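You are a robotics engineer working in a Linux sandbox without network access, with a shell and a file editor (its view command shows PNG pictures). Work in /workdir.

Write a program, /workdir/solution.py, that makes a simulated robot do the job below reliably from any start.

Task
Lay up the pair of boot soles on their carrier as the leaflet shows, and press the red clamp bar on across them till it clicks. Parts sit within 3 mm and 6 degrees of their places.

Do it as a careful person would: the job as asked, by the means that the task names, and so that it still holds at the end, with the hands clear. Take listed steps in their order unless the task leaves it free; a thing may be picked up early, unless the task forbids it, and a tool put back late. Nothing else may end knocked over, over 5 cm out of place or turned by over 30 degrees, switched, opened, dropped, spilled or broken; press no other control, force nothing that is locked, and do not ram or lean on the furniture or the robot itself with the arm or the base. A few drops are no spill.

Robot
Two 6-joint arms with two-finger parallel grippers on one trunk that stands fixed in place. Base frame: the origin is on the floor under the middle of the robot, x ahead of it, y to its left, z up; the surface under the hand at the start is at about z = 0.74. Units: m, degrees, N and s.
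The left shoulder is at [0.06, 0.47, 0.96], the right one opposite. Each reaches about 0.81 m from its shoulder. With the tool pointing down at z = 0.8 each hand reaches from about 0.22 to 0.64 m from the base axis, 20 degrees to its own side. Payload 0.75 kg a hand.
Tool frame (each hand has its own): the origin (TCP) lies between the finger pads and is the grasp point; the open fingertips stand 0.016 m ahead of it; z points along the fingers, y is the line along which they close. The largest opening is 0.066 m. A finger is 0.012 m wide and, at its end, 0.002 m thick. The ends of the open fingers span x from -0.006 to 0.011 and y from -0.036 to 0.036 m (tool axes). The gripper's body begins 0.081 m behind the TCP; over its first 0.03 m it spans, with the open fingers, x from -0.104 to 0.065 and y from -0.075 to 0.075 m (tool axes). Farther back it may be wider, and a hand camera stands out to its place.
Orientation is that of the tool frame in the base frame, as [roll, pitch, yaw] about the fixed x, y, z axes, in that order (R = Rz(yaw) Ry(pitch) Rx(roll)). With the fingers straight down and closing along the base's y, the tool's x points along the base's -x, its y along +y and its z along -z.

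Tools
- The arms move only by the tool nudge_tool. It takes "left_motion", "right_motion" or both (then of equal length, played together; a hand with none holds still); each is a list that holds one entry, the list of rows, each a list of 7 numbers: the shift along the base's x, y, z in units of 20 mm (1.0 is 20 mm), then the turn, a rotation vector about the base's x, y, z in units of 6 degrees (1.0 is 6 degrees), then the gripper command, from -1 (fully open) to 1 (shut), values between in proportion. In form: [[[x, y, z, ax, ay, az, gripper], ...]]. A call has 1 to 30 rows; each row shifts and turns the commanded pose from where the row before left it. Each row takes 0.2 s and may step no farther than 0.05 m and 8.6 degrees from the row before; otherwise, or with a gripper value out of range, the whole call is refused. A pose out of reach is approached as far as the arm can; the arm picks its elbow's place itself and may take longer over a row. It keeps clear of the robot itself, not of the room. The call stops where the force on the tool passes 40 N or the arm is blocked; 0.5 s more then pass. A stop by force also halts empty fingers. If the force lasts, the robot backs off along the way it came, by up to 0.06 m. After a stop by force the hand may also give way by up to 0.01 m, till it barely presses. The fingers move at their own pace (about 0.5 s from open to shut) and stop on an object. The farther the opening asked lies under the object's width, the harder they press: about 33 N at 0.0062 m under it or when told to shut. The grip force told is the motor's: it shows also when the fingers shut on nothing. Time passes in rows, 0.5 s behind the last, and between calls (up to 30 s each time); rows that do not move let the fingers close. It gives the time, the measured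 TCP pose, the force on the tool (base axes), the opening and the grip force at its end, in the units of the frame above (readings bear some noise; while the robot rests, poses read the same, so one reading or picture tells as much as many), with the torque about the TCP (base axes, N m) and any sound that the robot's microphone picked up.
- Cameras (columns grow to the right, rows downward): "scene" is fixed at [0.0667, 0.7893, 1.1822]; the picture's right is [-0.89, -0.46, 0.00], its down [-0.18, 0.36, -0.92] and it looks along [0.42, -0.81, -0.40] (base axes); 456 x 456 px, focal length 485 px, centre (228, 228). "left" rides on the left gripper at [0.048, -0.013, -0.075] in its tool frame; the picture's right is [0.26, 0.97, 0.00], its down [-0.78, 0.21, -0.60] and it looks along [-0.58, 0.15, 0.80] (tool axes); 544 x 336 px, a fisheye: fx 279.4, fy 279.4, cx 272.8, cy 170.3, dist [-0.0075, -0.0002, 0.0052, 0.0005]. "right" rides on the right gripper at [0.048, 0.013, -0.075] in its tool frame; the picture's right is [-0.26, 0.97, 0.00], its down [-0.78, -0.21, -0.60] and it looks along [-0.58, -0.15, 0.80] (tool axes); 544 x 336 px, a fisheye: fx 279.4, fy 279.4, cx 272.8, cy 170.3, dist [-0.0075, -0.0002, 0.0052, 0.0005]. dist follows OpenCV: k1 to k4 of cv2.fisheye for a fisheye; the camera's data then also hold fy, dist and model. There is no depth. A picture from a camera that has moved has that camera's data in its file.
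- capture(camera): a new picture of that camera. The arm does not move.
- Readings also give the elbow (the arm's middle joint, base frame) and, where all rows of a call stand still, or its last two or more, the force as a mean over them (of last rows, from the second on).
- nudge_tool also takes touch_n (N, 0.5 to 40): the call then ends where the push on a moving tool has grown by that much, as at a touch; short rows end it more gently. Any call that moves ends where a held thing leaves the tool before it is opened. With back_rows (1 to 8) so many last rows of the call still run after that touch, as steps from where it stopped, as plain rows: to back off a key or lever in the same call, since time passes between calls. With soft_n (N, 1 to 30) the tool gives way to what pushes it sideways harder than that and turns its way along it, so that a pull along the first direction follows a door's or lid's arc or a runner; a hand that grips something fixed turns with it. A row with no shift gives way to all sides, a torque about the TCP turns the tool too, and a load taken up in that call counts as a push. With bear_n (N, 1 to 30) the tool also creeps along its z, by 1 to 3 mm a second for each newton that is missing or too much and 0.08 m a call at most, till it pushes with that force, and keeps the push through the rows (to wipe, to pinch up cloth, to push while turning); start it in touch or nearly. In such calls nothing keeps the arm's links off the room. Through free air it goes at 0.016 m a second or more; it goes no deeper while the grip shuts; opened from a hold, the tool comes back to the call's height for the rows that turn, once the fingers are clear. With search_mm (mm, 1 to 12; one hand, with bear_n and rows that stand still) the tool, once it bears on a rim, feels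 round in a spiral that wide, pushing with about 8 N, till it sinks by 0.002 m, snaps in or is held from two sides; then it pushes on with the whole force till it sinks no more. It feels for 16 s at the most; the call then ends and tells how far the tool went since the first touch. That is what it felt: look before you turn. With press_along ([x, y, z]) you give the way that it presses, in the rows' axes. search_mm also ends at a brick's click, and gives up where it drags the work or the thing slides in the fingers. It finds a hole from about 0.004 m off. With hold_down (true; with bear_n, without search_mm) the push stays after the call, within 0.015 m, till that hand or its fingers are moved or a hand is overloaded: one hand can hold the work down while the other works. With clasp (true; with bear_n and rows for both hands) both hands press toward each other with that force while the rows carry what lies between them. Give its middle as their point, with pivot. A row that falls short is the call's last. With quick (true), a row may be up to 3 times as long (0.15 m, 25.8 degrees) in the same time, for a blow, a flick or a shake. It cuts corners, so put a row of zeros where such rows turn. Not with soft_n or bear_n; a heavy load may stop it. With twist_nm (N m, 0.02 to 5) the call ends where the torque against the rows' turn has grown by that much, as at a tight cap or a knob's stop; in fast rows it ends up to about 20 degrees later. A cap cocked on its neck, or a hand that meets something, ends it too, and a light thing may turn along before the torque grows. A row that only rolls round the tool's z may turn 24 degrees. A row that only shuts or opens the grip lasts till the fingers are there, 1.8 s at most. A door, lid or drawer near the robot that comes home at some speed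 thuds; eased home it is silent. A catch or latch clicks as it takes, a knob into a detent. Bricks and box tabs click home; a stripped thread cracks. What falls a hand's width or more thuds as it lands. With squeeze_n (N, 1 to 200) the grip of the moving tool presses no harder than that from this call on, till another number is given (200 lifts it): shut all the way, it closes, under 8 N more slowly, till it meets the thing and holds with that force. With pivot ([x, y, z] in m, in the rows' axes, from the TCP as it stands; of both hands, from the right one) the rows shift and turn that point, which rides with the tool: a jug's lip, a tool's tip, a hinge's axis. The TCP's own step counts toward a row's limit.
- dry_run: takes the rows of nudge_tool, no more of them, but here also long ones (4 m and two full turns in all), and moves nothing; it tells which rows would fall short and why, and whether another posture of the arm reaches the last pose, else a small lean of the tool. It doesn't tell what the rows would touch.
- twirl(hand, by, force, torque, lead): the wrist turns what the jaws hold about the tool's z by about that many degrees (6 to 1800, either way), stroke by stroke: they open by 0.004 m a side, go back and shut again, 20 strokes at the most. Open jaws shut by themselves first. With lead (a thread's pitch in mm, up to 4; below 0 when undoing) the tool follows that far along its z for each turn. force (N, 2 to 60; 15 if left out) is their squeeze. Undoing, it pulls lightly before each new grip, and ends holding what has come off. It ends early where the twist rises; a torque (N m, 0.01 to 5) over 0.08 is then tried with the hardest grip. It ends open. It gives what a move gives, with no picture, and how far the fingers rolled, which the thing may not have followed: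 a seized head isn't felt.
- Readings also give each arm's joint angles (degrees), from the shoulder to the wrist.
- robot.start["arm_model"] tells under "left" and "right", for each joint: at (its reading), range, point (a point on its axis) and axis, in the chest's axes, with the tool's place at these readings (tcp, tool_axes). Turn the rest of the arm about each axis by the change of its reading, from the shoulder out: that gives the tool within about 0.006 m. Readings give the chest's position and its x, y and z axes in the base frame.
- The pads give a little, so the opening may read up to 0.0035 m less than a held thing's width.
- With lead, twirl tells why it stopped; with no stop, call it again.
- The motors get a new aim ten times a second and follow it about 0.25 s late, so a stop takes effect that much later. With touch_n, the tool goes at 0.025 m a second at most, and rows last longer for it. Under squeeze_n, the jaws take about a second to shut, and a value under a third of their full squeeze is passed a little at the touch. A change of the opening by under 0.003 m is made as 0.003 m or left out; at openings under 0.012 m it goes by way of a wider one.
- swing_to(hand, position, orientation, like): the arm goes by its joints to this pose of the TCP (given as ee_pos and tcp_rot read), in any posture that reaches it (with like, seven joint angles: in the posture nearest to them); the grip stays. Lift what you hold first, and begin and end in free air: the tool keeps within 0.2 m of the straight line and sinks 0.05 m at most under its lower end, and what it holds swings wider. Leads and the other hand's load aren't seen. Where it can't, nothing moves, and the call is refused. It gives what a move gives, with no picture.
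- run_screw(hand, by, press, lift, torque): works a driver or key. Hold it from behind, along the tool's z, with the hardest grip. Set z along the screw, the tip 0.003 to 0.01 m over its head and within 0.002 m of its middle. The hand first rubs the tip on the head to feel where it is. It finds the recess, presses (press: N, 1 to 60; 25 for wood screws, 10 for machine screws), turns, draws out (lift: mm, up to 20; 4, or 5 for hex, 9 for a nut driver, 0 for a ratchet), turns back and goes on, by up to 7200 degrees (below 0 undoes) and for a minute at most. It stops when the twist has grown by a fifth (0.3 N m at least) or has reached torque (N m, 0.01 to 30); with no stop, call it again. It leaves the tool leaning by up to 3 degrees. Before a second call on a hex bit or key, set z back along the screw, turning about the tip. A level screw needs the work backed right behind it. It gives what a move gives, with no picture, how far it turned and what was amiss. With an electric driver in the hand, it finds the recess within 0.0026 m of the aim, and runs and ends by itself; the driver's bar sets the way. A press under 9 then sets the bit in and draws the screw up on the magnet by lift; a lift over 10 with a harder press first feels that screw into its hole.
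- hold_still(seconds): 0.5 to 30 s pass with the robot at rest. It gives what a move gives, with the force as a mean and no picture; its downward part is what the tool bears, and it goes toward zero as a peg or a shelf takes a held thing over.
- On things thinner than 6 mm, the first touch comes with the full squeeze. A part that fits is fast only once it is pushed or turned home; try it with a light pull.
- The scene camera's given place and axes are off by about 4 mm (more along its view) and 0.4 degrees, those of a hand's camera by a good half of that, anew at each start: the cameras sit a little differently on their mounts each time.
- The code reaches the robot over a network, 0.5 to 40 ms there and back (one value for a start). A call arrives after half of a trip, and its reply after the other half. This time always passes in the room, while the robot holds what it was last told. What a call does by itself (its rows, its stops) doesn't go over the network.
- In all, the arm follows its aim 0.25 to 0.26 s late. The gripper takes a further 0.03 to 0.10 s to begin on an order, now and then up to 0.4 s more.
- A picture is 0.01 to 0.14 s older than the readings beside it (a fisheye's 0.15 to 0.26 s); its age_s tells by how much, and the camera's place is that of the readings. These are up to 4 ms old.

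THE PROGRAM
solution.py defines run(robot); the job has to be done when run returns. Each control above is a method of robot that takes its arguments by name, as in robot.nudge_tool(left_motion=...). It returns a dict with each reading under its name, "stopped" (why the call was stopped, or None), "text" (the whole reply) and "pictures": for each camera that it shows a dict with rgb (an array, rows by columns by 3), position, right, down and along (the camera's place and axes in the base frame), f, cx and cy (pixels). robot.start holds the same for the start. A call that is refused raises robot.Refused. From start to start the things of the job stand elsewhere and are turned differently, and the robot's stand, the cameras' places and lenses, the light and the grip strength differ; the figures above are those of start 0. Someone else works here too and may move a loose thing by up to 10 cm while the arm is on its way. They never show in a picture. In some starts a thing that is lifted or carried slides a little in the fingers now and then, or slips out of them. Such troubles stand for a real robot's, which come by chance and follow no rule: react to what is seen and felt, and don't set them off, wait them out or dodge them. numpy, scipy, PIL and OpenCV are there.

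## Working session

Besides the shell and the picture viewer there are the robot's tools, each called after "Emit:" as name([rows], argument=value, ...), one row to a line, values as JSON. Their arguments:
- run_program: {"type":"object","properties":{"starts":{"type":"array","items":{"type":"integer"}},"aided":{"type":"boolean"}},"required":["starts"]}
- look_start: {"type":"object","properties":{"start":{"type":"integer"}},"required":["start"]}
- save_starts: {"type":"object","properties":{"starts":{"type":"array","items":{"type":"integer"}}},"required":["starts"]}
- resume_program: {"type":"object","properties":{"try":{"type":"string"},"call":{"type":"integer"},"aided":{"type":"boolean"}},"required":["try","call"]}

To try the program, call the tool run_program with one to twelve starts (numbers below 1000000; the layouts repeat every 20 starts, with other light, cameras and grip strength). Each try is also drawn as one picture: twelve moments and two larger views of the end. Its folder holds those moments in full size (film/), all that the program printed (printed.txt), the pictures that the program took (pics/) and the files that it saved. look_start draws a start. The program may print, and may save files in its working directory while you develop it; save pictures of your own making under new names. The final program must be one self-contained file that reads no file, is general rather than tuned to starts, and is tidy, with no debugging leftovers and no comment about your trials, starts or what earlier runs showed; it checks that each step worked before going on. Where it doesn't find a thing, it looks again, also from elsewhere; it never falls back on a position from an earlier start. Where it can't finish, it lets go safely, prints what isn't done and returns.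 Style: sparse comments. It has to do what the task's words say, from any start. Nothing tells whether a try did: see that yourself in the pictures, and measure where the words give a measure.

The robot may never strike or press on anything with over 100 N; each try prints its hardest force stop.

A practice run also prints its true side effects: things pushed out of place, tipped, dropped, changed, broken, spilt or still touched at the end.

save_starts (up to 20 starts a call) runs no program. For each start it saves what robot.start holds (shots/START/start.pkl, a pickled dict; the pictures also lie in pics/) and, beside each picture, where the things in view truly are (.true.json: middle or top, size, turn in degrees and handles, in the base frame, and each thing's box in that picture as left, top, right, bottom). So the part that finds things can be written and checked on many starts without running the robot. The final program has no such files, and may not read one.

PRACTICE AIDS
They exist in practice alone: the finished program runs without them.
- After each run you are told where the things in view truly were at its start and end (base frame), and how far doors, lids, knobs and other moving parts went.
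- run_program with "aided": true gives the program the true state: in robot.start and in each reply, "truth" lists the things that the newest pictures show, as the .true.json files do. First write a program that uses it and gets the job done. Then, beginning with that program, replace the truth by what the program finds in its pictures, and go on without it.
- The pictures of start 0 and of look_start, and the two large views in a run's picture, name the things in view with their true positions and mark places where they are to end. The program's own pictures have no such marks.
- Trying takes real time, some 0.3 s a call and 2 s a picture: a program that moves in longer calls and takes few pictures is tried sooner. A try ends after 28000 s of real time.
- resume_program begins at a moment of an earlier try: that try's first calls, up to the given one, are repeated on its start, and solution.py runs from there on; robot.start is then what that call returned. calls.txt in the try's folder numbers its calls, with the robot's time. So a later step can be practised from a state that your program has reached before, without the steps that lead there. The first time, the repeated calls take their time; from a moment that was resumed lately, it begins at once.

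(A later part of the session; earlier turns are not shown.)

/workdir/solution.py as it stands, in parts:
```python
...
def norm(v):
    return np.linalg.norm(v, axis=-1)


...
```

Emit:
run_program(starts=[332,333,334,335,336,337,338,339,340,341,342,343], aided=false)

```text
start 332: the program ran to its end; ended at 1153 s after 516 calls; force stops 0; side effects: none; picture: runs/039_start332/film.png
truly, at the start (base frame, m): sole carrier middle [0.488, 0.0, 0.769], turned -90.0 degrees; heel counter middle [0.316, 0.229, 0.774], turned -57.0 degrees; toe guard middle [0.613, 0.208, 0.766], turned -90.0 degrees; heel cushion middle [0.458, 0.195, 0.754], turned -90.0 degrees; nylon shank middle [0.524, 0.299, 0.754], turned 66.0 degrees; forefoot pad middle [0.533, 0.2, 0.754], turned -90.0 degrees; left insole middle [0.487, -0.379, 0.763], turned -90.0 degrees; heel counter middle [0.368, -0.205, 0.775], turned -90.0 degrees; toe guard middle [0.671, -0.216, 0.764], turned 134.0 degrees; heel cushion middle [0.458, -0.195, 0.754], turned -90.0 degrees; nylon shank middle [0.392, -0.303, 0.754], turned 135.0 degrees; forefoot pad middle [0.564, -0.228, 0.754], turned -4.0 degrees; right insole middle [0.487, 0.379, 0.763], turned -90.0 degrees; clamp bar middle [0.488, -0.452, 0.756], turned -180.0 degrees; sole parts board middle [0.488, -0.31, 0.75], turned -90.0 degrees; sole parts board middle [0.488, 0.29, 0.75], turned -90.0 degrees
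truly, at the end (base frame, m): sole carrier middle [0.486, 0.007, 0.769], turned -90.0 degrees; heel counter middle [0.368, 0.081, 0.798], turned -90.0 degrees; toe guard middle [0.603, 0.065, 0.789], turned -97.0 degrees; left insole middle [0.486, 0.071, 0.784], turned -90.0 degrees; heel counter middle [0.368, -0.067, 0.798], turned -90.0 degrees; toe guard middle [0.602, -0.053, 0.789], turned -84.0 degrees; right insole middle [0.484, -0.059, 0.784], turned -90.0 degrees; clamp bar middle [0.486, 0.007, 0.794], turned 90.0 degrees; sole parts board middle [0.488, 0.29, 0.75], turned -90.0 degrees; sole parts board middle [0.488, -0.31, 0.75], turned -90.0 degrees; orange t-shirt middle [0.506, -0.698, 0.784], its own corners (two of the hem, then the upper outer ends) [[0.6, -0.689, 0.744], [0.496, -0.717, 0.742], [0.587, -0.569, 0.752], [0.575, -0.757, 0.741]], the middle of its top edge [0.396, -0.665, 0.744], 12% lying open
Both soles are laid up and the clamp bar has clicked.

start 333: the program ran to its end; ended at 1302 s after 603 calls; force stops 0; side effects: none; picture: runs/039_start333/film.png
truly, at the start (base frame, m): sole carrier middle [0.538, 0.0, 0.769], turned -90.0 degrees; heel counter middle [0.401, 0.231, 0.775], turned 149.0 degrees; toe guard middle [0.663, 0.208, 0.766], turned -90.0 degrees; heel cushion middle [0.508, 0.195, 0.754], turned -90.0 degrees; nylon shank middle [0.528, 0.278, 0.754], turned -90.0 degrees; forefoot pad middle [0.583, 0.2, 0.754], turned -90.0 degrees; left insole middle [0.538, -0.379, 0.763], turned -90.0 degrees; heel counter middle [0.418, -0.205, 0.775], turned -90.0 degrees; toe guard middle [0.705, -0.247, 0.766], turned 72.0 degrees; heel cushion middle [0.515, -0.175, 0.754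], turned 127.0 degrees; nylon shank middle [0.549, -0.282, 0.754], turned -135.0 degrees; forefoot pad middle [0.583, -0.2, 0.754], turned -90.0 degrees; right insole middle [0.537, 0.379, 0.763], turned -90.0 degrees; clamp bar middle [0.538, -0.452, 0.756], turned -180.0 degrees; sole parts board middle [0.538, -0.31, 0.75], turned -90.0 degrees; sole parts board middle [0.538, 0.29, 0.75], turned -90.0 degrees
truly, at the end (base frame, m): sole carrier middle [0.506, -0.013, 0.769], turned -90.0 degrees; heel counter middle [0.389, 0.061, 0.798], turned -90.0 degrees; toe guard middle [0.623, 0.044, 0.789], turned -97.0 degrees; left insole middle [0.506, 0.05, 0.784], turned -90.0 degrees; heel counter middle [0.388, -0.086, 0.798], turned -90.0 degrees; toe guard middle [0.622, -0.072, 0.789], turned -83.0 degrees; right insole middle [0.504, -0.078, 0.784], turned -91.0 degrees; clamp bar middle [0.506, -0.013, 0.794], turned 90.0 degrees; sole parts board middle [0.538, -0.31, 0.75], turned -90.0 degrees; sole parts board middle [0.538, 0.29, 0.75], turned -90.0 degrees; orange t-shirt middle [0.557, -0.697, 0.784], its own corners (two of the hem, then the upper outer ends) [[0.651, -0.689, 0.744], [0.546, -0.717, 0.742], [0.637, -0.568, 0.752], [0.626, -0.757, 0.741]], the middle of its top edge [0.446, -0.665, 0.744], 12% lying open
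Both soles are laid up and the clamp bar has clicked.

start 334: the program ran to its end; ended at 1489 s after 719 calls; force stops 0; side effects: none; picture: runs/039_start334/film.png
truly, at the start (base frame, m): sole carrier middle [0.488, -0.1, 0.769], turned -90.0 degrees; heel counter middle [0.326, 0.162, 0.775], turned 117.0 degrees; toe guard middle [0.636, 0.115, 0.766], turned -94.0 degrees; heel cushion middle [0.458, 0.095, 0.754], turned -90.0 degrees; nylon shank middle [0.491, 0.174, 0.754], turned 120.0 degrees; forefoot pad middle [0.533, 0.1, 0.754], turned -90.0 degrees; left insole middle [0.5, -0.498, 0.763], turned -85.0 degrees; heel counter middle [0.367, -0.334, 0.775], turned -85.0 degrees; toe guard middle [0.612, -0.317, 0.766], turned -85.0 degrees; heel cushion middle [0.437, -0.311, 0.754], turned -175.0 degrees; nylon shank middle [0.508, -0.39, 0.754], turned 114.0 degrees; forefoot pad middle [0.531, -0.316, 0.754], turned -85.0 degrees; right insole middle [0.487, 0.279, 0.763], turned -90.0 degrees; clamp bar middle [0.507, -0.571, 0.756], turned -175.0 degrees; sole parts board middle [0.495, -0.429, 0.75], turned -85.0 degrees; sole parts board middle [0.488, 0.19, 0.75], turned -90.0 degrees
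truly, at the end (base frame, m): sole carrier middle [0.488, -0.1, 0.769], turned -90.0 degrees; heel counter middle [0.371, -0.025, 0.798], turned -92.0 degrees; toe guard middle [0.605, -0.042, 0.789], turned -96.0 degrees; left insole middle [0.488, -0.036, 0.784], turned -90.0 degrees; heel counter middle [0.371, -0.174, 0.798], turned -90.0 degrees; toe guard middle [0.605, -0.159, 0.789], turned -83.0 degrees; right insole middle [0.489, -0.165, 0.784], turned -90.0 degrees; clamp bar middle [0.488, -0.1, 0.794], turned 90.0 degrees; sole parts board middle [0.495, -0.429, 0.75], turned -85.0 degrees; sole parts board middle [0.488, 0.19, 0.75], turned -90.0 degrees; edge fence middle [0.593, 0.652, 0.769], turned -180.0 degrees
Trying again: the left toe guard does not sit in its place.
Both soles are laid up and the clamp bar has clicked.

start 335: the program ran to its end; ended at 1134 s after 500 calls; force stops 0; side effects: none; picture: runs/039_start335/film.png
truly, at the start (base frame, m): sole carrier middle [0.488, 0.1, 0.769], turned -90.0 degrees; heel counter middle [0.341, 0.334, 0.775], turned -112.0 degrees; toe guard middle [0.613, 0.308, 0.766], turned -90.0 degrees; heel cushion middle [0.458, 0.295, 0.754], turned -90.0 degrees; nylon shank middle [0.488, 0.394, 0.754], turned -121.0 degrees; forefoot pad middle [0.533, 0.3, 0.754], turned -90.0 degrees; left insole middle [0.488, -0.279, 0.763], turned -90.0 degrees; heel counter middle [0.334, -0.111, 0.775], turned -77.0 degrees; toe guard middle [0.647, -0.146, 0.763], turned -47.0 degrees; heel cushion middle [0.418, -0.129, 0.754], turned -15.0 degrees; nylon shank middle [0.478, -0.178, 0.754], turned -90.0 degrees; forefoot pad middle [0.533, -0.1, 0.754], turned -90.0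 degrees; right insole middle [0.487, 0.479, 0.763], turned -90.0 degrees; clamp bar middle [0.488, -0.352, 0.756], turned -180.0 degrees; sole parts board middle [0.488, 0.39, 0.75], turned -90.0 degrees; sole parts board middle [0.488, -0.21, 0.75], turned -90.0 degrees
truly, at the end (base frame, m): sole carrier middle [0.492, 0.101, 0.769], turned -90.0 degrees; heel counter middle [0.374, 0.174, 0.798], turned -90.0 degrees; toe guard middle [0.609, 0.161, 0.789], turned -97.0 degrees; left insole middle [0.49, 0.165, 0.784], turned -89.0 degrees; heel counter middle [0.375, 0.026, 0.798], turned -90.0 degrees; toe guard middle [0.61, 0.043, 0.789], turned -83.0 degrees; right insole middle [0.492, 0.036, 0.784], turned -90.0 degrees; clamp bar middle [0.492, 0.101, 0.794], turned -89.0 degrees; sole parts board middle [0.488, 0.39, 0.75], turned -90.0 degrees; orange t-shirt middle [0.506, -0.597, 0.784], its own corners (two of the hem, then the upper outer ends) [[0.601, -0.589, 0.744], [0.496, -0.617, 0.742], [0.587, -0.468, 0.752], [0.575, -0.657, 0.741]], the middle of its top edge [0.396, -0.565, 0.744], 12% lying open; sole parts board middle [0.488, -0.21, 0.75], turned -90.0 degrees
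Both soles are laid up and the clamp bar has clicked.

start 336: the program ran to its end; ended at 1116 s after 503 calls; force stops 0; side effects: none; picture: runs/039_start336/film.png
truly, at the start (base frame, m): sole carrier middle [0.438, -0.05, 0.769], turned -90.0 degrees; heel counter middle [0.318, 0.155, 0.775], turned -90.0 degrees; toe guard middle [0.578, 0.183, 0.766], turned -173.0 degrees; heel cushion middle [0.393, 0.137, 0.754], turned -31.0 degrees; nylon shank middle [0.425, 0.243, 0.754], turned 72.0 degrees; forefoot pad middle [0.483, 0.15, 0.754], turned -90.0 degrees; left insole middle [0.482, -0.452, 0.763], turned -81.0 degrees; heel counter middle [0.301, -0.287, 0.775], turned 22.0 degrees; toe guard middle [0.612, -0.253, 0.764], turned -176.0 degrees; heel cushion middle [0.423, -0.275, 0.754], turned -81.0 degrees; nylon shank middle [0.531, -0.372, 0.754], turned -98.0 degrees; forefoot pad middle [0.498, -0.267, 0.754], turned -81.0 degrees; right insole middle [0.437, 0.329, 0.763], turned -90.0 degrees; clamp bar middle [0.511, -0.529, 0.756], turned 14.0 degrees; sole parts board middle [0.438, 0.24, 0.75], turned -90.0 degrees; sole parts board middle [0.471, -0.383, 0.75], turned -81.0 degrees
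truly, at the end (base frame, m): sole carrier middle [0.439, -0.05, 0.769], turned -90.0 degrees; heel counter middle [0.322, 0.024, 0.798], turned -90.0 degrees; toe guard middle [0.556, 0.009, 0.789], turned -95.0 degrees; left insole middle [0.44, 0.015, 0.784], turned -90.0 degrees; heel counter middle [0.322, -0.125, 0.798], turned -90.0 degrees; toe guard middle [0.556, -0.11, 0.789], turned -85.0 degrees; right insole middle [0.438, -0.116, 0.784], turned -90.0 degrees; clamp bar middle [0.439, -0.05, 0.794], turned -90.0 degrees; sole parts board middle [0.471, -0.383, 0.75], turned -81.0 degrees; sole parts board middle [0.438, 0.24, 0.75], turned -90.0 degrees; orange t-shirt middle [0.457, -0.747, 0.784], its own corners (two of the hem, then the upper outer ends) [[0.551, -0.739, 0.744], [0.446, -0.767, 0.742], [0.537, -0.618, 0.752], [0.526, -0.807, 0.741]], the middle of its top edge [0.346, -0.715, 0.744], 12% lying open; edge fence middle [0.543, 0.702, 0.769], turned -180.0 degrees; polishing cloth middle [0.72, 0.338, 0.761], its own corners [[0.674, 0.295, 0.745], [0.721, 0.248, 0.745], [0.779, 0.383, 0.745], [0.659, 0.352, 0.752]], 22% lying open
Both soles are laid up and the clamp bar has clicked.

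start 337: the program ran to its end; ended at 1439 s after 641 calls; force stops 0; side effects: none; picture: runs/039_start337/film.png
truly, at the start (base frame, m): sole carrier middle [0.588, -0.05, 0.769], turned -90.0 degrees; heel counter middle [0.472, 0.206, 0.775], turned 63.0 degrees; toe guard middle [0.713, 0.158, 0.766], turned -90.0 degrees; heel cushion middle [0.558, 0.145, 0.754], turned -90.0 degrees; nylon shank middle [0.609, 0.241, 0.754], turned -166.0 degrees; forefoot pad middle [0.633, 0.15, 0.754], turned -90.0 degrees; left insole middle [0.604, -0.44, 0.763], turned -90.0 degrees; heel counter middle [0.483, -0.25, 0.775], turned -3.0 degrees; toe guard middle [0.747, -0.297, 0.766], turned -103.0 degrees; heel cushion middle [0.576, -0.255, 0.754], turned -90.0 degrees; nylon shank middle [0.535, -0.345, 0.754], turned -110.0 degrees; forefoot pad middle [0.651, -0.261, 0.754], turned -90.0 degrees; right insole middle [0.587, 0.329, 0.763], turned -90.0 degrees; clamp bar middle [0.604, -0.513, 0.756], turned 180.0 degrees; sole parts board middle [0.588, 0.24, 0.75], turned -90.0 degrees; sole parts board middle [0.605, -0.371, 0.75], turned -90.0 degrees
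truly, at the end (base frame, m): sole carrier middle [0.574, -0.054, 0.769], turned -89.0 degrees; heel counter middle [0.455, 0.019, 0.798], turned -90.0 degrees; toe guard middle [0.69, 0.006, 0.789], turned -97.0 degrees; left insole middle [0.573, 0.012, 0.784], turned -89.0 degrees; heel counter middle [0.457, -0.129, 0.798], turned -90.0 degrees; toe guard middle [0.691, -0.112, 0.789], turned -84.0 degrees; right insole middle [0.574, -0.119, 0.784], turned -90.0 degrees; clamp bar middle [0.574, -0.054, 0.794], turned -90.0 degrees; sole parts board middle [0.605, -0.371, 0.75], turned -90.0 degrees; sole parts board middle [0.588, 0.24, 0.75], turned -90.0 degrees
Trying again: the right arm stopped: stopped in row 7 (right hand): the held thing left the tool; the commanded pose is now the measured one.
Both soles are laid up and the clamp bar has clicked.

start 338: the program ran to its end; ended at 1279 s after 592 calls; force stops 0; side effects: none; picture: runs/039_start338/film.png
truly, at the start (base frame, m): sole carrier middle [0.538, 0.05, 0.769], turned -90.0 degrees; heel counter middle [0.418, 0.255, 0.775], turned -90.0 degrees; toe guard middle [0.663, 0.258, 0.766], turned -90.0 degrees; heel cushion middle [0.513, 0.237, 0.754], turned 44.0 degrees; nylon shank middle [0.528, 0.328, 0.754], turned -90.0 degrees; forefoot pad middle [0.583, 0.25, 0.754], turned -90.0 degrees; left insole middle [0.576, -0.354, 0.763], turned -90.0 degrees; heel counter middle [0.414, -0.172, 0.773], turned 11.0 degrees; toe guard middle [0.703, -0.184, 0.766], turned -90.0 degrees; heel cushion middle [0.547, -0.17, 0.754], turned -90.0 degrees; nylon shank middle [0.522, -0.268, 0.754], turned 131.0 degrees; forefoot pad middle [0.622, -0.175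, 0.754], turned -90.0 degrees; right insole middle [0.537, 0.429, 0.763], turned -90.0 degrees; clamp bar middle [0.577, -0.427, 0.756], turned 180.0 degrees; sole parts board middle [0.538, 0.34, 0.75], turned -90.0 degrees; sole parts board middle [0.577, -0.285, 0.75], turned -90.0 degrees
truly, at the end (base frame, m): sole carrier middle [0.507, 0.059, 0.769], turned -89.0 degrees; heel counter middle [0.388, 0.131, 0.798], turned -89.0 degrees; toe guard middle [0.623, 0.121, 0.789], turned -96.0 degrees; left insole middle [0.505, 0.125, 0.784], turned -89.0 degrees; heel counter middle [0.391, -0.017, 0.798], turned -89.0 degrees; toe guard middle [0.625, 0.003, 0.789], turned -82.0 degrees; right insole middle [0.507, -0.006, 0.784], turned -89.0 degrees; clamp bar middle [0.507, 0.059, 0.794], turned 91.0 degrees; sole parts board middle [0.538, 0.34, 0.75], turned -90.0 degrees; sole parts board middle [0.577, -0.285, 0.75], turned -90.0 degrees; orange t-shirt middle [0.556, -0.648, 0.784], its own corners (two of the hem, then the upper outer ends) [[0.65, -0.639, 0.744], [0.546, -0.667, 0.742], [0.637, -0.519, 0.752], [0.625, -0.707, 0.741]], the middle of its top edge [0.446, -0.615, 0.744], 12% lying open
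Trying again: the right toe guard does not sit in its place.
Both soles are laid up and the clamp bar has clicked.

start 339: the program ran to its end; ended at 1219 s after 560 calls; force stops 0; side effects: none; picture: runs/039_start339/film.png
truly, at the start (base frame, m): sole carrier middle [0.488, -0.05, 0.769], turned -90.0 degrees; heel counter middle [0.349, 0.226, 0.775], turned 96.0 degrees; toe guard middle [0.613, 0.158, 0.766], turned -90.0 degrees; heel cushion middle [0.389, 0.129, 0.754], turned 142.0 degrees; nylon shank middle [0.525, 0.214, 0.754], turned 75.0 degrees; forefoot pad middle [0.533, 0.15, 0.754], turned -90.0 degrees; left insole middle [0.487, -0.429, 0.763], turned -90.0 degrees; heel counter middle [0.325, -0.285, 0.775], turned 108.0 degrees; toe guard middle [0.661, -0.292, 0.763], turned -5.0 degrees; heel cushion middle [0.454, -0.269, 0.754], turned -169.0 degrees; nylon shank middle [0.44, -0.348, 0.754], turned -106.0 degrees; forefoot pad middle [0.533, -0.25, 0.754], turned -90.0 degrees; right insole middle [0.487, 0.329, 0.763], turned -90.0 degrees; clamp bar middle [0.421, -0.528, 0.754], turned 170.0 degrees; sole parts board middle [0.488, 0.24, 0.75], turned -90.0 degrees; sole parts board middle [0.488, -0.36, 0.75], turned -90.0 degrees
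truly, at the end (base frame, m): sole carrier middle [0.489, -0.05, 0.769], turned -89.0 degrees; heel counter middle [0.37, 0.023, 0.798], turned -90.0 degrees; toe guard middle [0.605, 0.009, 0.789], turned -96.0 degrees; left insole middle [0.486, 0.014, 0.784], turned -90.0 degrees; heel counter middle [0.372, -0.125, 0.798], turned -90.0 degrees; toe guard middle [0.606, -0.107, 0.789], turned -82.0 degrees; right insole middle [0.49, -0.114, 0.784], turned -90.0 degrees; clamp bar middle [0.489, -0.05, 0.794], turned 91.0 degrees; sole parts board middle [0.488, -0.361, 0.75], turned -90.0 degrees; sole parts board middle [0.488, 0.24, 0.75], turned -90.0 degrees; orange t-shirt middle [0.506, -0.748, 0.784], its own corners (two of the hem, then the upper outer ends) [[0.6, -0.739, 0.744], [0.496, -0.767, 0.742], [0.587, -0.619, 0.752], [0.575, -0.807, 0.741]], the middle of its top edge [0.396, -0.715, 0.744], 12% lying open; edge fence middle [0.593, 0.702, 0.769], turned -180.0 degrees
Both soles are laid up and the clamp bar has clicked.

start 340: the program ran to its end; ended at 1188 s after 566 calls; force stops 0; side effects: none; picture: runs/039_start340/film.png
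truly, at the start (base frame, m): sole carrier middle [0.488, 0.0, 0.769], turned -90.0 degrees; heel counter middle [0.35, 0.213, 0.775], turned 71.0 degrees; toe guard middle [0.613, 0.208, 0.766], turned -90.0 degrees; heel cushion middle [0.442, 0.195, 0.754], turned -113.0 degrees; nylon shank middle [0.478, 0.278, 0.754], turned -90.0 degrees; forefoot pad middle [0.533, 0.2, 0.754], turned -90.0 degrees; left insole middle [0.48, -0.39, 0.763], turned -87.0 degrees; heel counter middle [0.334, -0.235, 0.775], turned -85.0 degrees; toe guard middle [0.617, -0.225, 0.766], turned -69.0 degrees; heel cushion middle [0.438, -0.243, 0.754], turned 78.0 degrees; nylon shank middle [0.392, -0.327, 0.754], turned -104.0 degrees; forefoot pad middle [0.515, -0.208, 0.754], turned -87.0 degrees; right insole middle [0.487, 0.379, 0.763], turned -90.0 degrees; clamp bar middle [0.485, -0.462, 0.756], turned -177.0 degrees; sole parts board middle [0.477, -0.32, 0.75], turned -87.0 degrees; sole parts board middle [0.488, 0.29, 0.75], turned -90.0 degrees
truly, at the end (base frame, m): sole carrier middle [0.489, 0.004, 0.769], turned -90.0 degrees; heel counter middle [0.372, 0.078, 0.798], turned -91.0 degrees; toe guard middle [0.606, 0.061, 0.789], turned -97.0 degrees; left insole middle [0.488, 0.069, 0.784], turned -90.0 degrees; heel counter middle [0.371, -0.069, 0.798], turned -90.0 degrees; toe guard middle [0.606, -0.055, 0.789], turned -84.0 degrees; right insole middle [0.488, -0.06, 0.784], turned -90.0 degrees; clamp bar middle [0.489, 0.004, 0.794], turned 90.0 degrees; sole parts board middle [0.477, -0.32, 0.75], turned -87.0 degrees; sole parts board middle [0.488, 0.29, 0.75], turned -90.0 degrees; orange t-shirt middle [0.506, -0.698, 0.784], its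 own corners (two of the hem, then the upper outer ends) [[0.6, -0.689, 0.744], [0.496, -0.717, 0.742], [0.587, -0.569, 0.752], [0.575, -0.757, 0.741]], the middle of its top edge [0.396, -0.665, 0.744], 12% lying open
Both soles are laid up and the clamp bar has clicked.

start 341: the program ran to its end; ended at 1214 s after 536 calls; force stops 0; side effects: none; picture: runs/039_start341/film.png
truly, at the start (base frame, m): sole carrier middle [0.538, -0.05, 0.769], turned -90.0 degrees; heel counter middle [0.396, 0.161, 0.775], turned 35.0 degrees; toe guard middle [0.69, 0.163, 0.765], turned 176.0 degrees; heel cushion middle [0.498, 0.131, 0.754], turned -25.0 degrees; nylon shank middle [0.56, 0.228, 0.754], turned -94.0 degrees; forefoot pad middle [0.583, 0.15, 0.754], turned -90.0 degrees; left insole middle [0.537, -0.429, 0.763], turned -90.0 degrees; heel counter middle [0.43, -0.272, 0.775], turned 78.0 degrees; toe guard middle [0.714, -0.285, 0.764], turned -98.0 degrees; heel cushion middle [0.532, -0.279, 0.754], turned 85.0 degrees; nylon shank middle [0.528, -0.328, 0.754], turned -90.0 degrees; forefoot pad middle [0.619, -0.246, 0.754], turned -176.0 degrees; right insole middle [0.537, 0.329, 0.763], turned -90.0 degrees; clamp bar middle [0.573, -0.514, 0.756], turned -178.0 degrees; sole parts board middle [0.538, 0.24, 0.75], turned -90.0 degrees
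truly, at the end (base frame, m): sole carrier middle [0.516, -0.053, 0.769], turned -91.0 degrees; heel counter middle [0.399, 0.022, 0.798], turned -91.0 degrees; toe guard middle [0.633, 0.004, 0.789], turned -97.0 degrees; left insole middle [0.516, 0.012, 0.784], turned -91.0 degrees; heel counter middle [0.397, -0.126, 0.798], turned -90.0 degrees; toe guard middle [0.632, -0.113, 0.789], turned -84.0 degrees; right insole middle [0.514, -0.117, 0.784], turned -90.0 degrees; clamp bar middle [0.516, -0.053, 0.794], turned 90.0 degrees; sole parts board middle [0.538, -0.36, 0.75], turned -90.0 degrees; sole parts board middle [0.538, 0.24, 0.75], turned -90.0 degrees; orange t-shirt middle [0.556, -0.748, 0.784], its own corners (two of the hem, then the upper outer ends) [[0.65, -0.739, 0.744], [0.546, -0.767, 0.742], [0.637, -0.619, 0.752], [0.625, -0.807, 0.741]], the middle of its top edge [0.446, -0.715, 0.744], 12% lying open
Both soles are laid up and the clamp bar has clicked.

start 342: the program ran to its end; ended at 1125 s after 515 calls; force stops 0; side effects: none; picture: runs/039_start342/film.png
truly, at the start (base frame, m): sole carrier middle [0.488, 0.0, 0.769], turned -90.0 degrees; heel counter middle [0.306, 0.216, 0.772], turned 90.0 degrees; toe guard middle [0.613, 0.208, 0.766], turned -90.0 degrees; heel cushion middle [0.433, 0.175, 0.754], turned -123.0 degrees; nylon shank middle [0.505, 0.285, 0.754], turned 119.0 degrees; forefoot pad middle [0.532, 0.211, 0.754], turned 170.0 degrees; left insole middle [0.488, -0.379, 0.763], turned -90.0 degrees; heel counter middle [0.32, -0.196, 0.775], turned 99.0 degrees; toe guard middle [0.66, -0.2, 0.764], turned 177.0 degrees; heel cushion middle [0.458, -0.195, 0.754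], turned -90.0 degrees; nylon shank middle [0.454, -0.289, 0.754], turned -173.0 degrees; forefoot pad middle [0.541, -0.244, 0.754], turned 165.0 degrees; right insole middle [0.487, 0.379, 0.763], turned -90.0 degrees; clamp bar middle [0.488, -0.452, 0.756], turned -180.0 degrees; sole parts board middle [0.488, -0.31, 0.75], turned -90.0 degrees; sole parts board middle [0.488, 0.29, 0.75], turned -90.0 degrees
truly, at the end (base frame, m): sole carrier middle [0.488, 0.001, 0.769], turned -90.0 degrees; heel counter middle [0.37, 0.075, 0.798], turned -90.0 degrees; toe guard middle [0.605, 0.059, 0.789], turned -97.0 degrees; left insole middle [0.487, 0.065, 0.784], turned -90.0 degrees; heel counter middle [0.37, -0.073, 0.798], turned -90.0 degrees; toe guard middle [0.604, -0.058, 0.789], turned -84.0 degrees; right insole middle [0.486, -0.065, 0.784], turned -90.0 degrees; clamp bar middle [0.488, 0.001, 0.794], turned 90.0 degrees; sole parts board middle [0.488, 0.29, 0.75], turned -90.0 degrees; sole parts board middle [0.488, -0.31, 0.75], turned -90.0 degrees; orange t-shirt middle [0.507, -0.697, 0.784], its own corners (two of the hem, then the upper outer ends) [[0.601, -0.689, 0.744], [0.496, -0.717, 0.742], [0.587, -0.568, 0.752], [0.576, -0.757, 0.741]], the middle of its top edge [0.396, -0.665, 0.744], 12% lying open
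Both soles are laid up and the clamp bar has clicked.

start 343: the program ran to its end; ended at 1302 s after 604 calls; force stops 0; side effects: none; picture: runs/039_start343/film.png
truly, at the start (base frame, m): sole carrier middle [0.488, 0.1, 0.769], turned -90.0 degrees; heel counter middle [0.342, 0.3, 0.775], turned -149.0 degrees; toe guard middle [0.632, 0.324, 0.766], turned -73.0 degrees; heel cushion middle [0.449, 0.28, 0.754], turned 79.0 degrees; nylon shank middle [0.494, 0.377, 0.754], turned 117.0 degrees; forefoot pad middle [0.533, 0.3, 0.754], turned -90.0 degrees; left insole middle [0.488, -0.279, 0.763], turned -90.0 degrees; heel counter middle [0.377, -0.15, 0.775], turned -178.0 degrees; toe guard middle [0.613, -0.108, 0.766], turned -90.0 degrees; heel cushion middle [0.43, -0.077, 0.754], turned -42.0 degrees; nylon shank middle [0.652, -0.22, 0.754], turned 172.0 degrees; forefoot pad middle [0.533, -0.1, 0.754], turned -90.0 degrees; right insole middle [0.487, 0.479, 0.763], turned -90.0 degrees; clamp bar middle [0.5, -0.363, 0.756], turned -1.0 degrees; sole parts board middle [0.488, -0.21, 0.75], turned -90.0 degrees; sole parts board middle [0.488, 0.39, 0.75], turned -90.0 degrees
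truly, at the end (base frame, m): sole carrier middle [0.489, 0.099, 0.769], turned -90.0 degrees; heel counter middle [0.371, 0.174, 0.798], turned -90.0 degrees; toe guard middle [0.606, 0.158, 0.789], turned -97.0 degrees; left insole middle [0.489, 0.164, 0.784], turned -90.0 degrees; heel counter middle [0.371, 0.025, 0.798], turned -89.0 degrees; toe guard middle [0.606, 0.041, 0.789], turned -83.0 degrees; right insole middle [0.488, 0.035, 0.784], turned -90.0 degrees; clamp bar middle [0.489, 0.099, 0.794], turned -89.0 degrees; sole parts board middle [0.488, 0.39, 0.75], turned -90.0 degrees; orange t-shirt middle [0.506, -0.597, 0.784], its own corners (two of the hem, then the upper outer ends) [[0.601, -0.589, 0.744], [0.496, -0.617, 0.742], [0.587, -0.468, 0.752], [0.575, -0.657, 0.741]], the middle of its top edge [0.396, -0.565, 0.744], 12% lying open; sole parts board middle [0.488, -0.21, 0.75], turned -90.0 degrees
Trying again: the left arm stopped: stopped in row 6 (left hand): the held thing left the tool; the commanded pose is now the measured one.
Both soles are laid up and the clamp bar has clicked.
```

```bash
cd /workdir && python3 dev/hidden.py '039*' g 2 && python3 - <<'EOF'
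import numpy as np
# reported end places: carrier (x,y,yaw), then counter, toe guard, insole (left), the same (right), bar
R={332:[(486,7,-90),(368,81,-90),(603,65,-97),(486,71,-90),(368,-67,-90),(602,-53,-84),(484,-59,-90),(486,7,90)],
333:[(506,-13,-90),(389,61,-90),(623,44,-97),(506,50,-90),(388,-86,-90),(622,-72,-83),(504,-78,-91),(506,-13,90)],
334:[(488,-100,-90),(371,-25,-92),(605,-42,-96),(488,-36,-90),(371,-174,-90),(605,-159,-83),(489,-165,-90),(488,-100,90)],
335:[(492,101,-90),(374,174,-90),(609,161,-97),(490,165,-89),(375,26,-90),(610,43,-83),(492,36,-90),(492,101,-89)],
336:[(439,-50,-90),(322,24,-90),(556,9,-95),(440,15,-90),(322,-125,-90),(556,-110,-85),(438,-116,-90),(439,-50,-90)],
337:[(574,-54,-89),(455,19,-90),(690,6,-97),(573,12,-89),(457,-129,-90),(691,-112,-84),(574,-119,-90),(574,-54,-90)],
338:[(507,59,-89),(388,131,-89),(623,121,-96),(505,125,-89),(391,-17,-89),(625,3,-82),(507,-6,-89),(507,59,91)],
339:[(489,-50,-89),(370,23,-90),(605,9,-96),(486,14,-90),(372,-125,-90),(606,-107,-82),(490,-114,-90),(489,-50,91)],
340:[(489,4,-90),(372,78,-91),(606,61,-97),(488,69,-90),(371,-69,-90),(606,-55,-84),(488,-60,-90),(489,4,90)],
341:[(516,-53,-91),(399,22,-91),(633,4,-97),(516,12,-91),(397,-126,-90),(632,-113,-84),(514,-117,-90),(516,-53,90)],
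342:[(488,1,-90),(370,75,-90),(605,59,-97),(487,65,-90),(370,-73,-90),(604,-58,-84),(486,-65,-90),(488,1,90)],
343:[(489,99,-90),(371,174,-90),(606,158,-97),(489,164,-90),(371,25,-89),(606,41,-83),(488,35,-90),(489,99,-89)]}
W=np.array([(-117.6,74,0),(116.8,58.8,-6.5),(-0.5,64.8,0)]);W=np.vstack([W,W*[1,-1,-1],[(0,0,0)]])
for s,r in R.items():
    r=np.array(r,float);c=r[0];a=np.radians(c[2]+90)
    d=(r[1:,:2]-c[:2])@np.array([[np.cos(a),-np.sin(a)],[np.sin(a),np.cos(a)]])
    print(s,'worst mm %.1f'%np.linalg.norm(d-W[:,:2],axis=1).max(),'worst deg %.1f'%abs((r[1:,2]-c[2]-W[:,2]+90)%180-90).max())
EOF
cmp solution.py runs/039_start343/solution.py && echo same file
```

```text
039_start332 88 130
039_start333 108 152
039_start334 142 180
039_start335 84 124
039_start336 95 135
039_start337 113 178
039_start338 110 154
039_start339 99 146
039_start340 102 146
039_start341 100 146
039_start342 96 138
039_start343 108 165
332 worst mm 1.9 worst deg 0.5
333 worst mm 1.9 worst deg 1.0
334 worst mm 1.5 worst deg 2.0
335 worst mm 1.7 worst deg 1.0
336 worst mm 1.5 worst deg 1.5
337 worst mm 1.5 worst deg 1.5
338 worst mm 1.3 worst deg 0.5
339 worst mm 1.8 worst deg 1.0
340 worst mm 1.8 worst deg 1.0
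341 worst mm 1.3 worst deg 1.0
342 worst mm 1.9 worst deg 0.5
343 worst mm 1.1 worst deg 1.0
same file
```

View /workdir/v/g0.png

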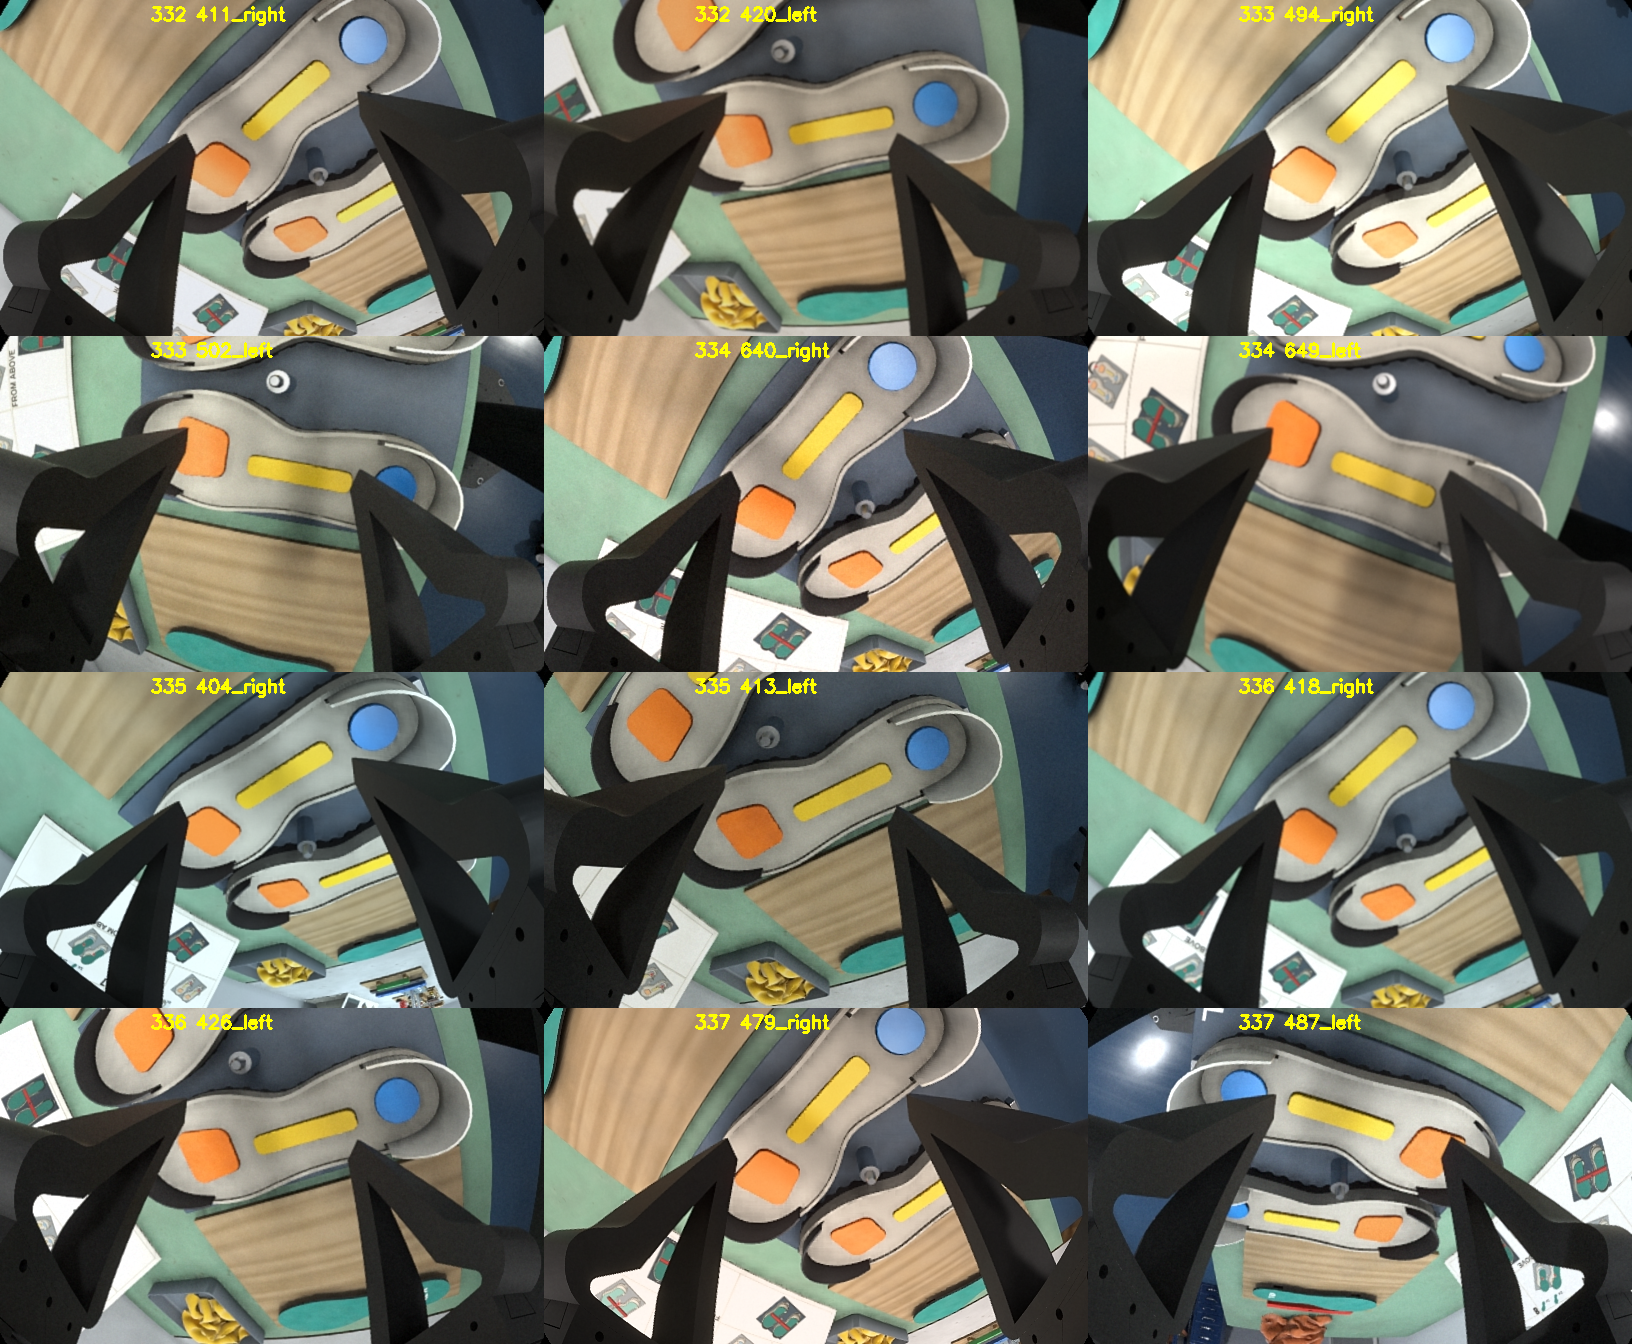

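View /workdir/v/g1.png

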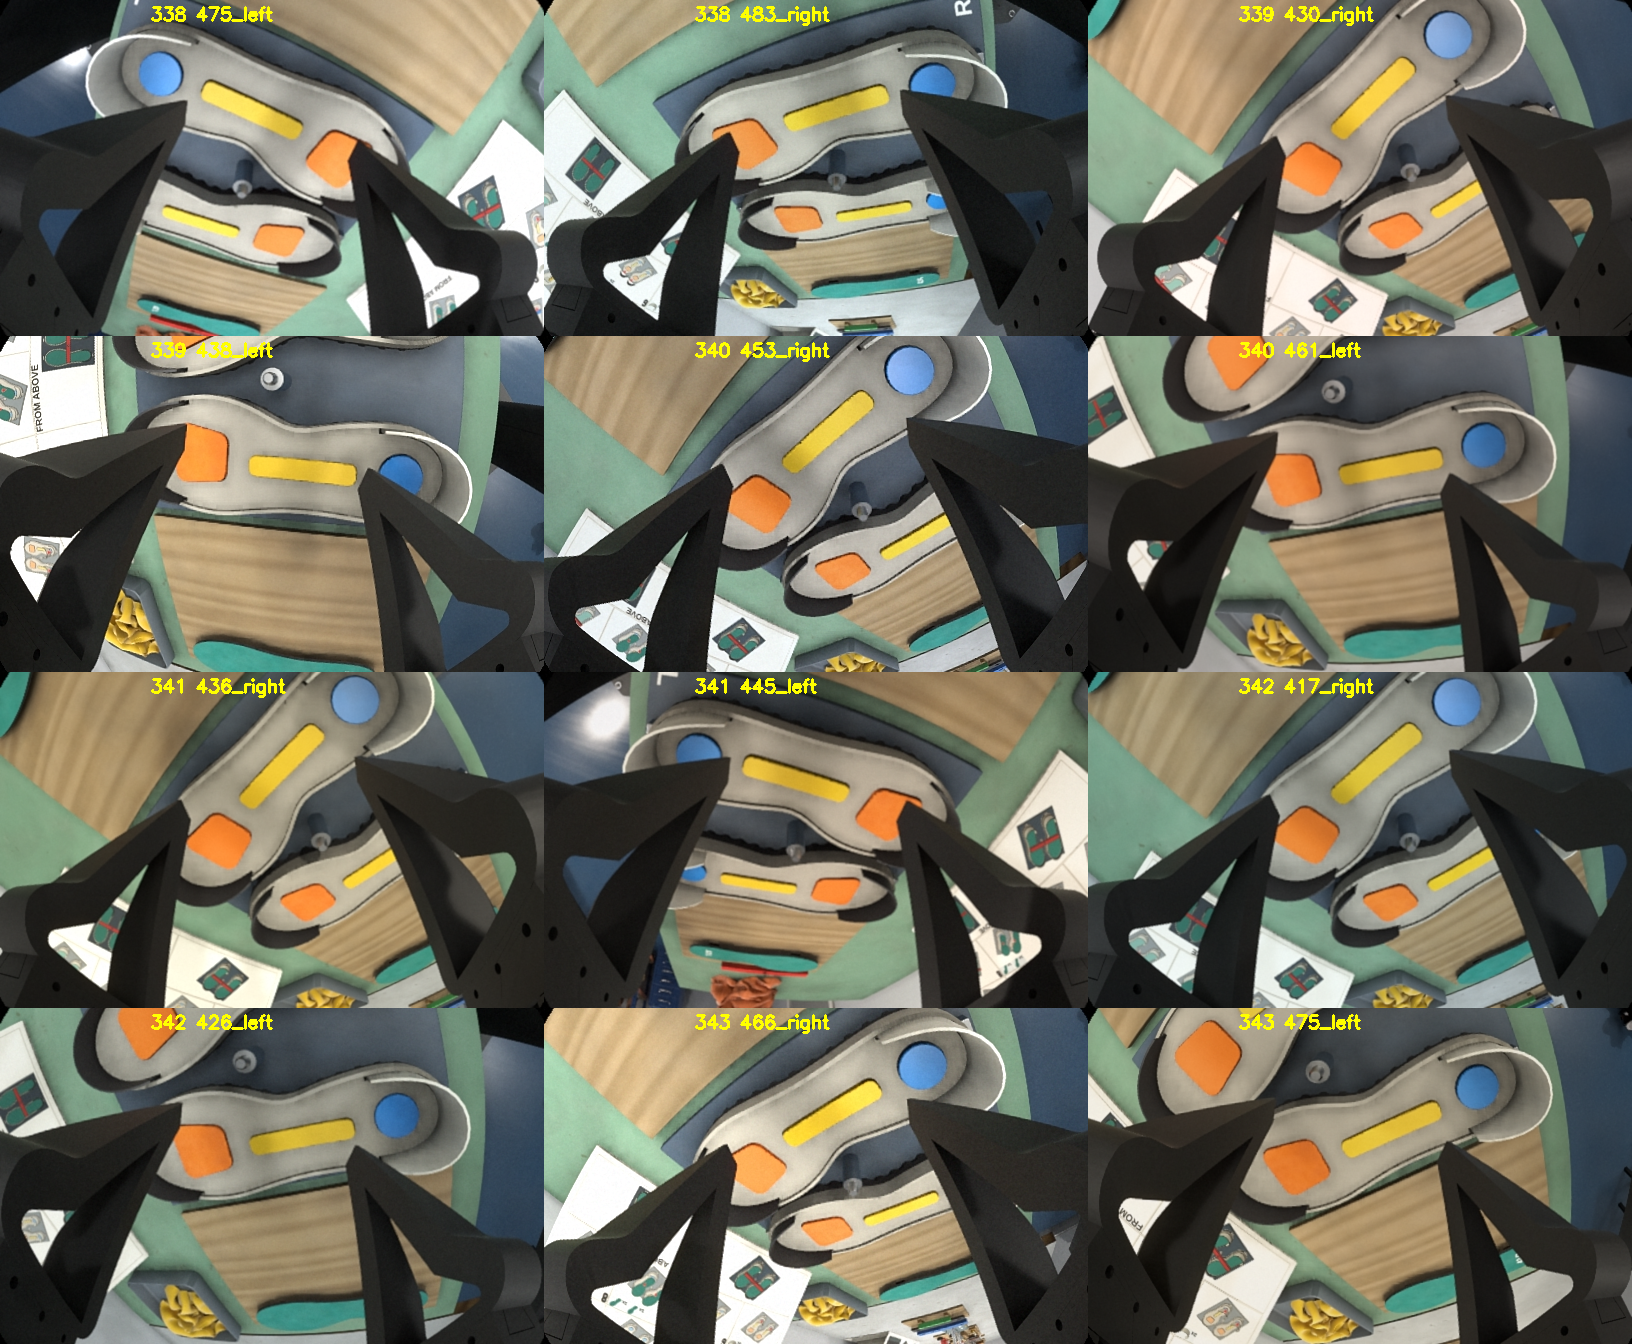

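```bash
cd /workdir && ls runs/039_start334/pics | grep "^64[0-9]_left.png" && python3 -c "
import cv2,glob,numpy as np
fs=sorted(glob.glob('runs/039_start334/pics/64[0-8]_left.png'))
cv2.imwrite('v/c334.png',np.hstack([cv2.imread(f) for f in fs]))"
```

```text
644_left.png
646_left.png
649_left.png
```

View /workdir/v/c334.png

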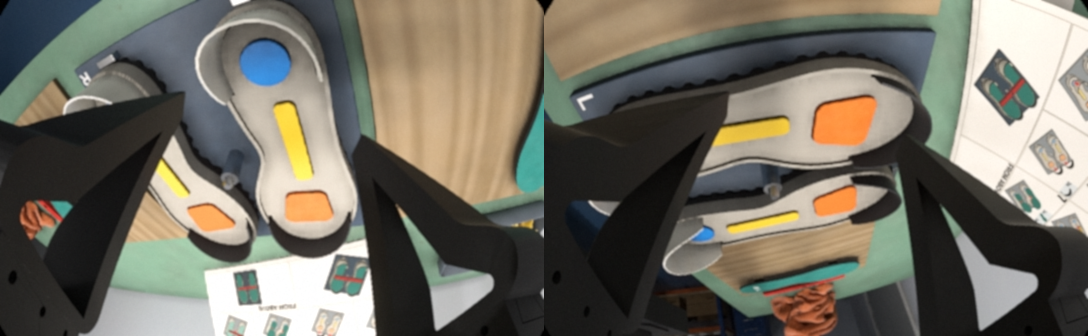

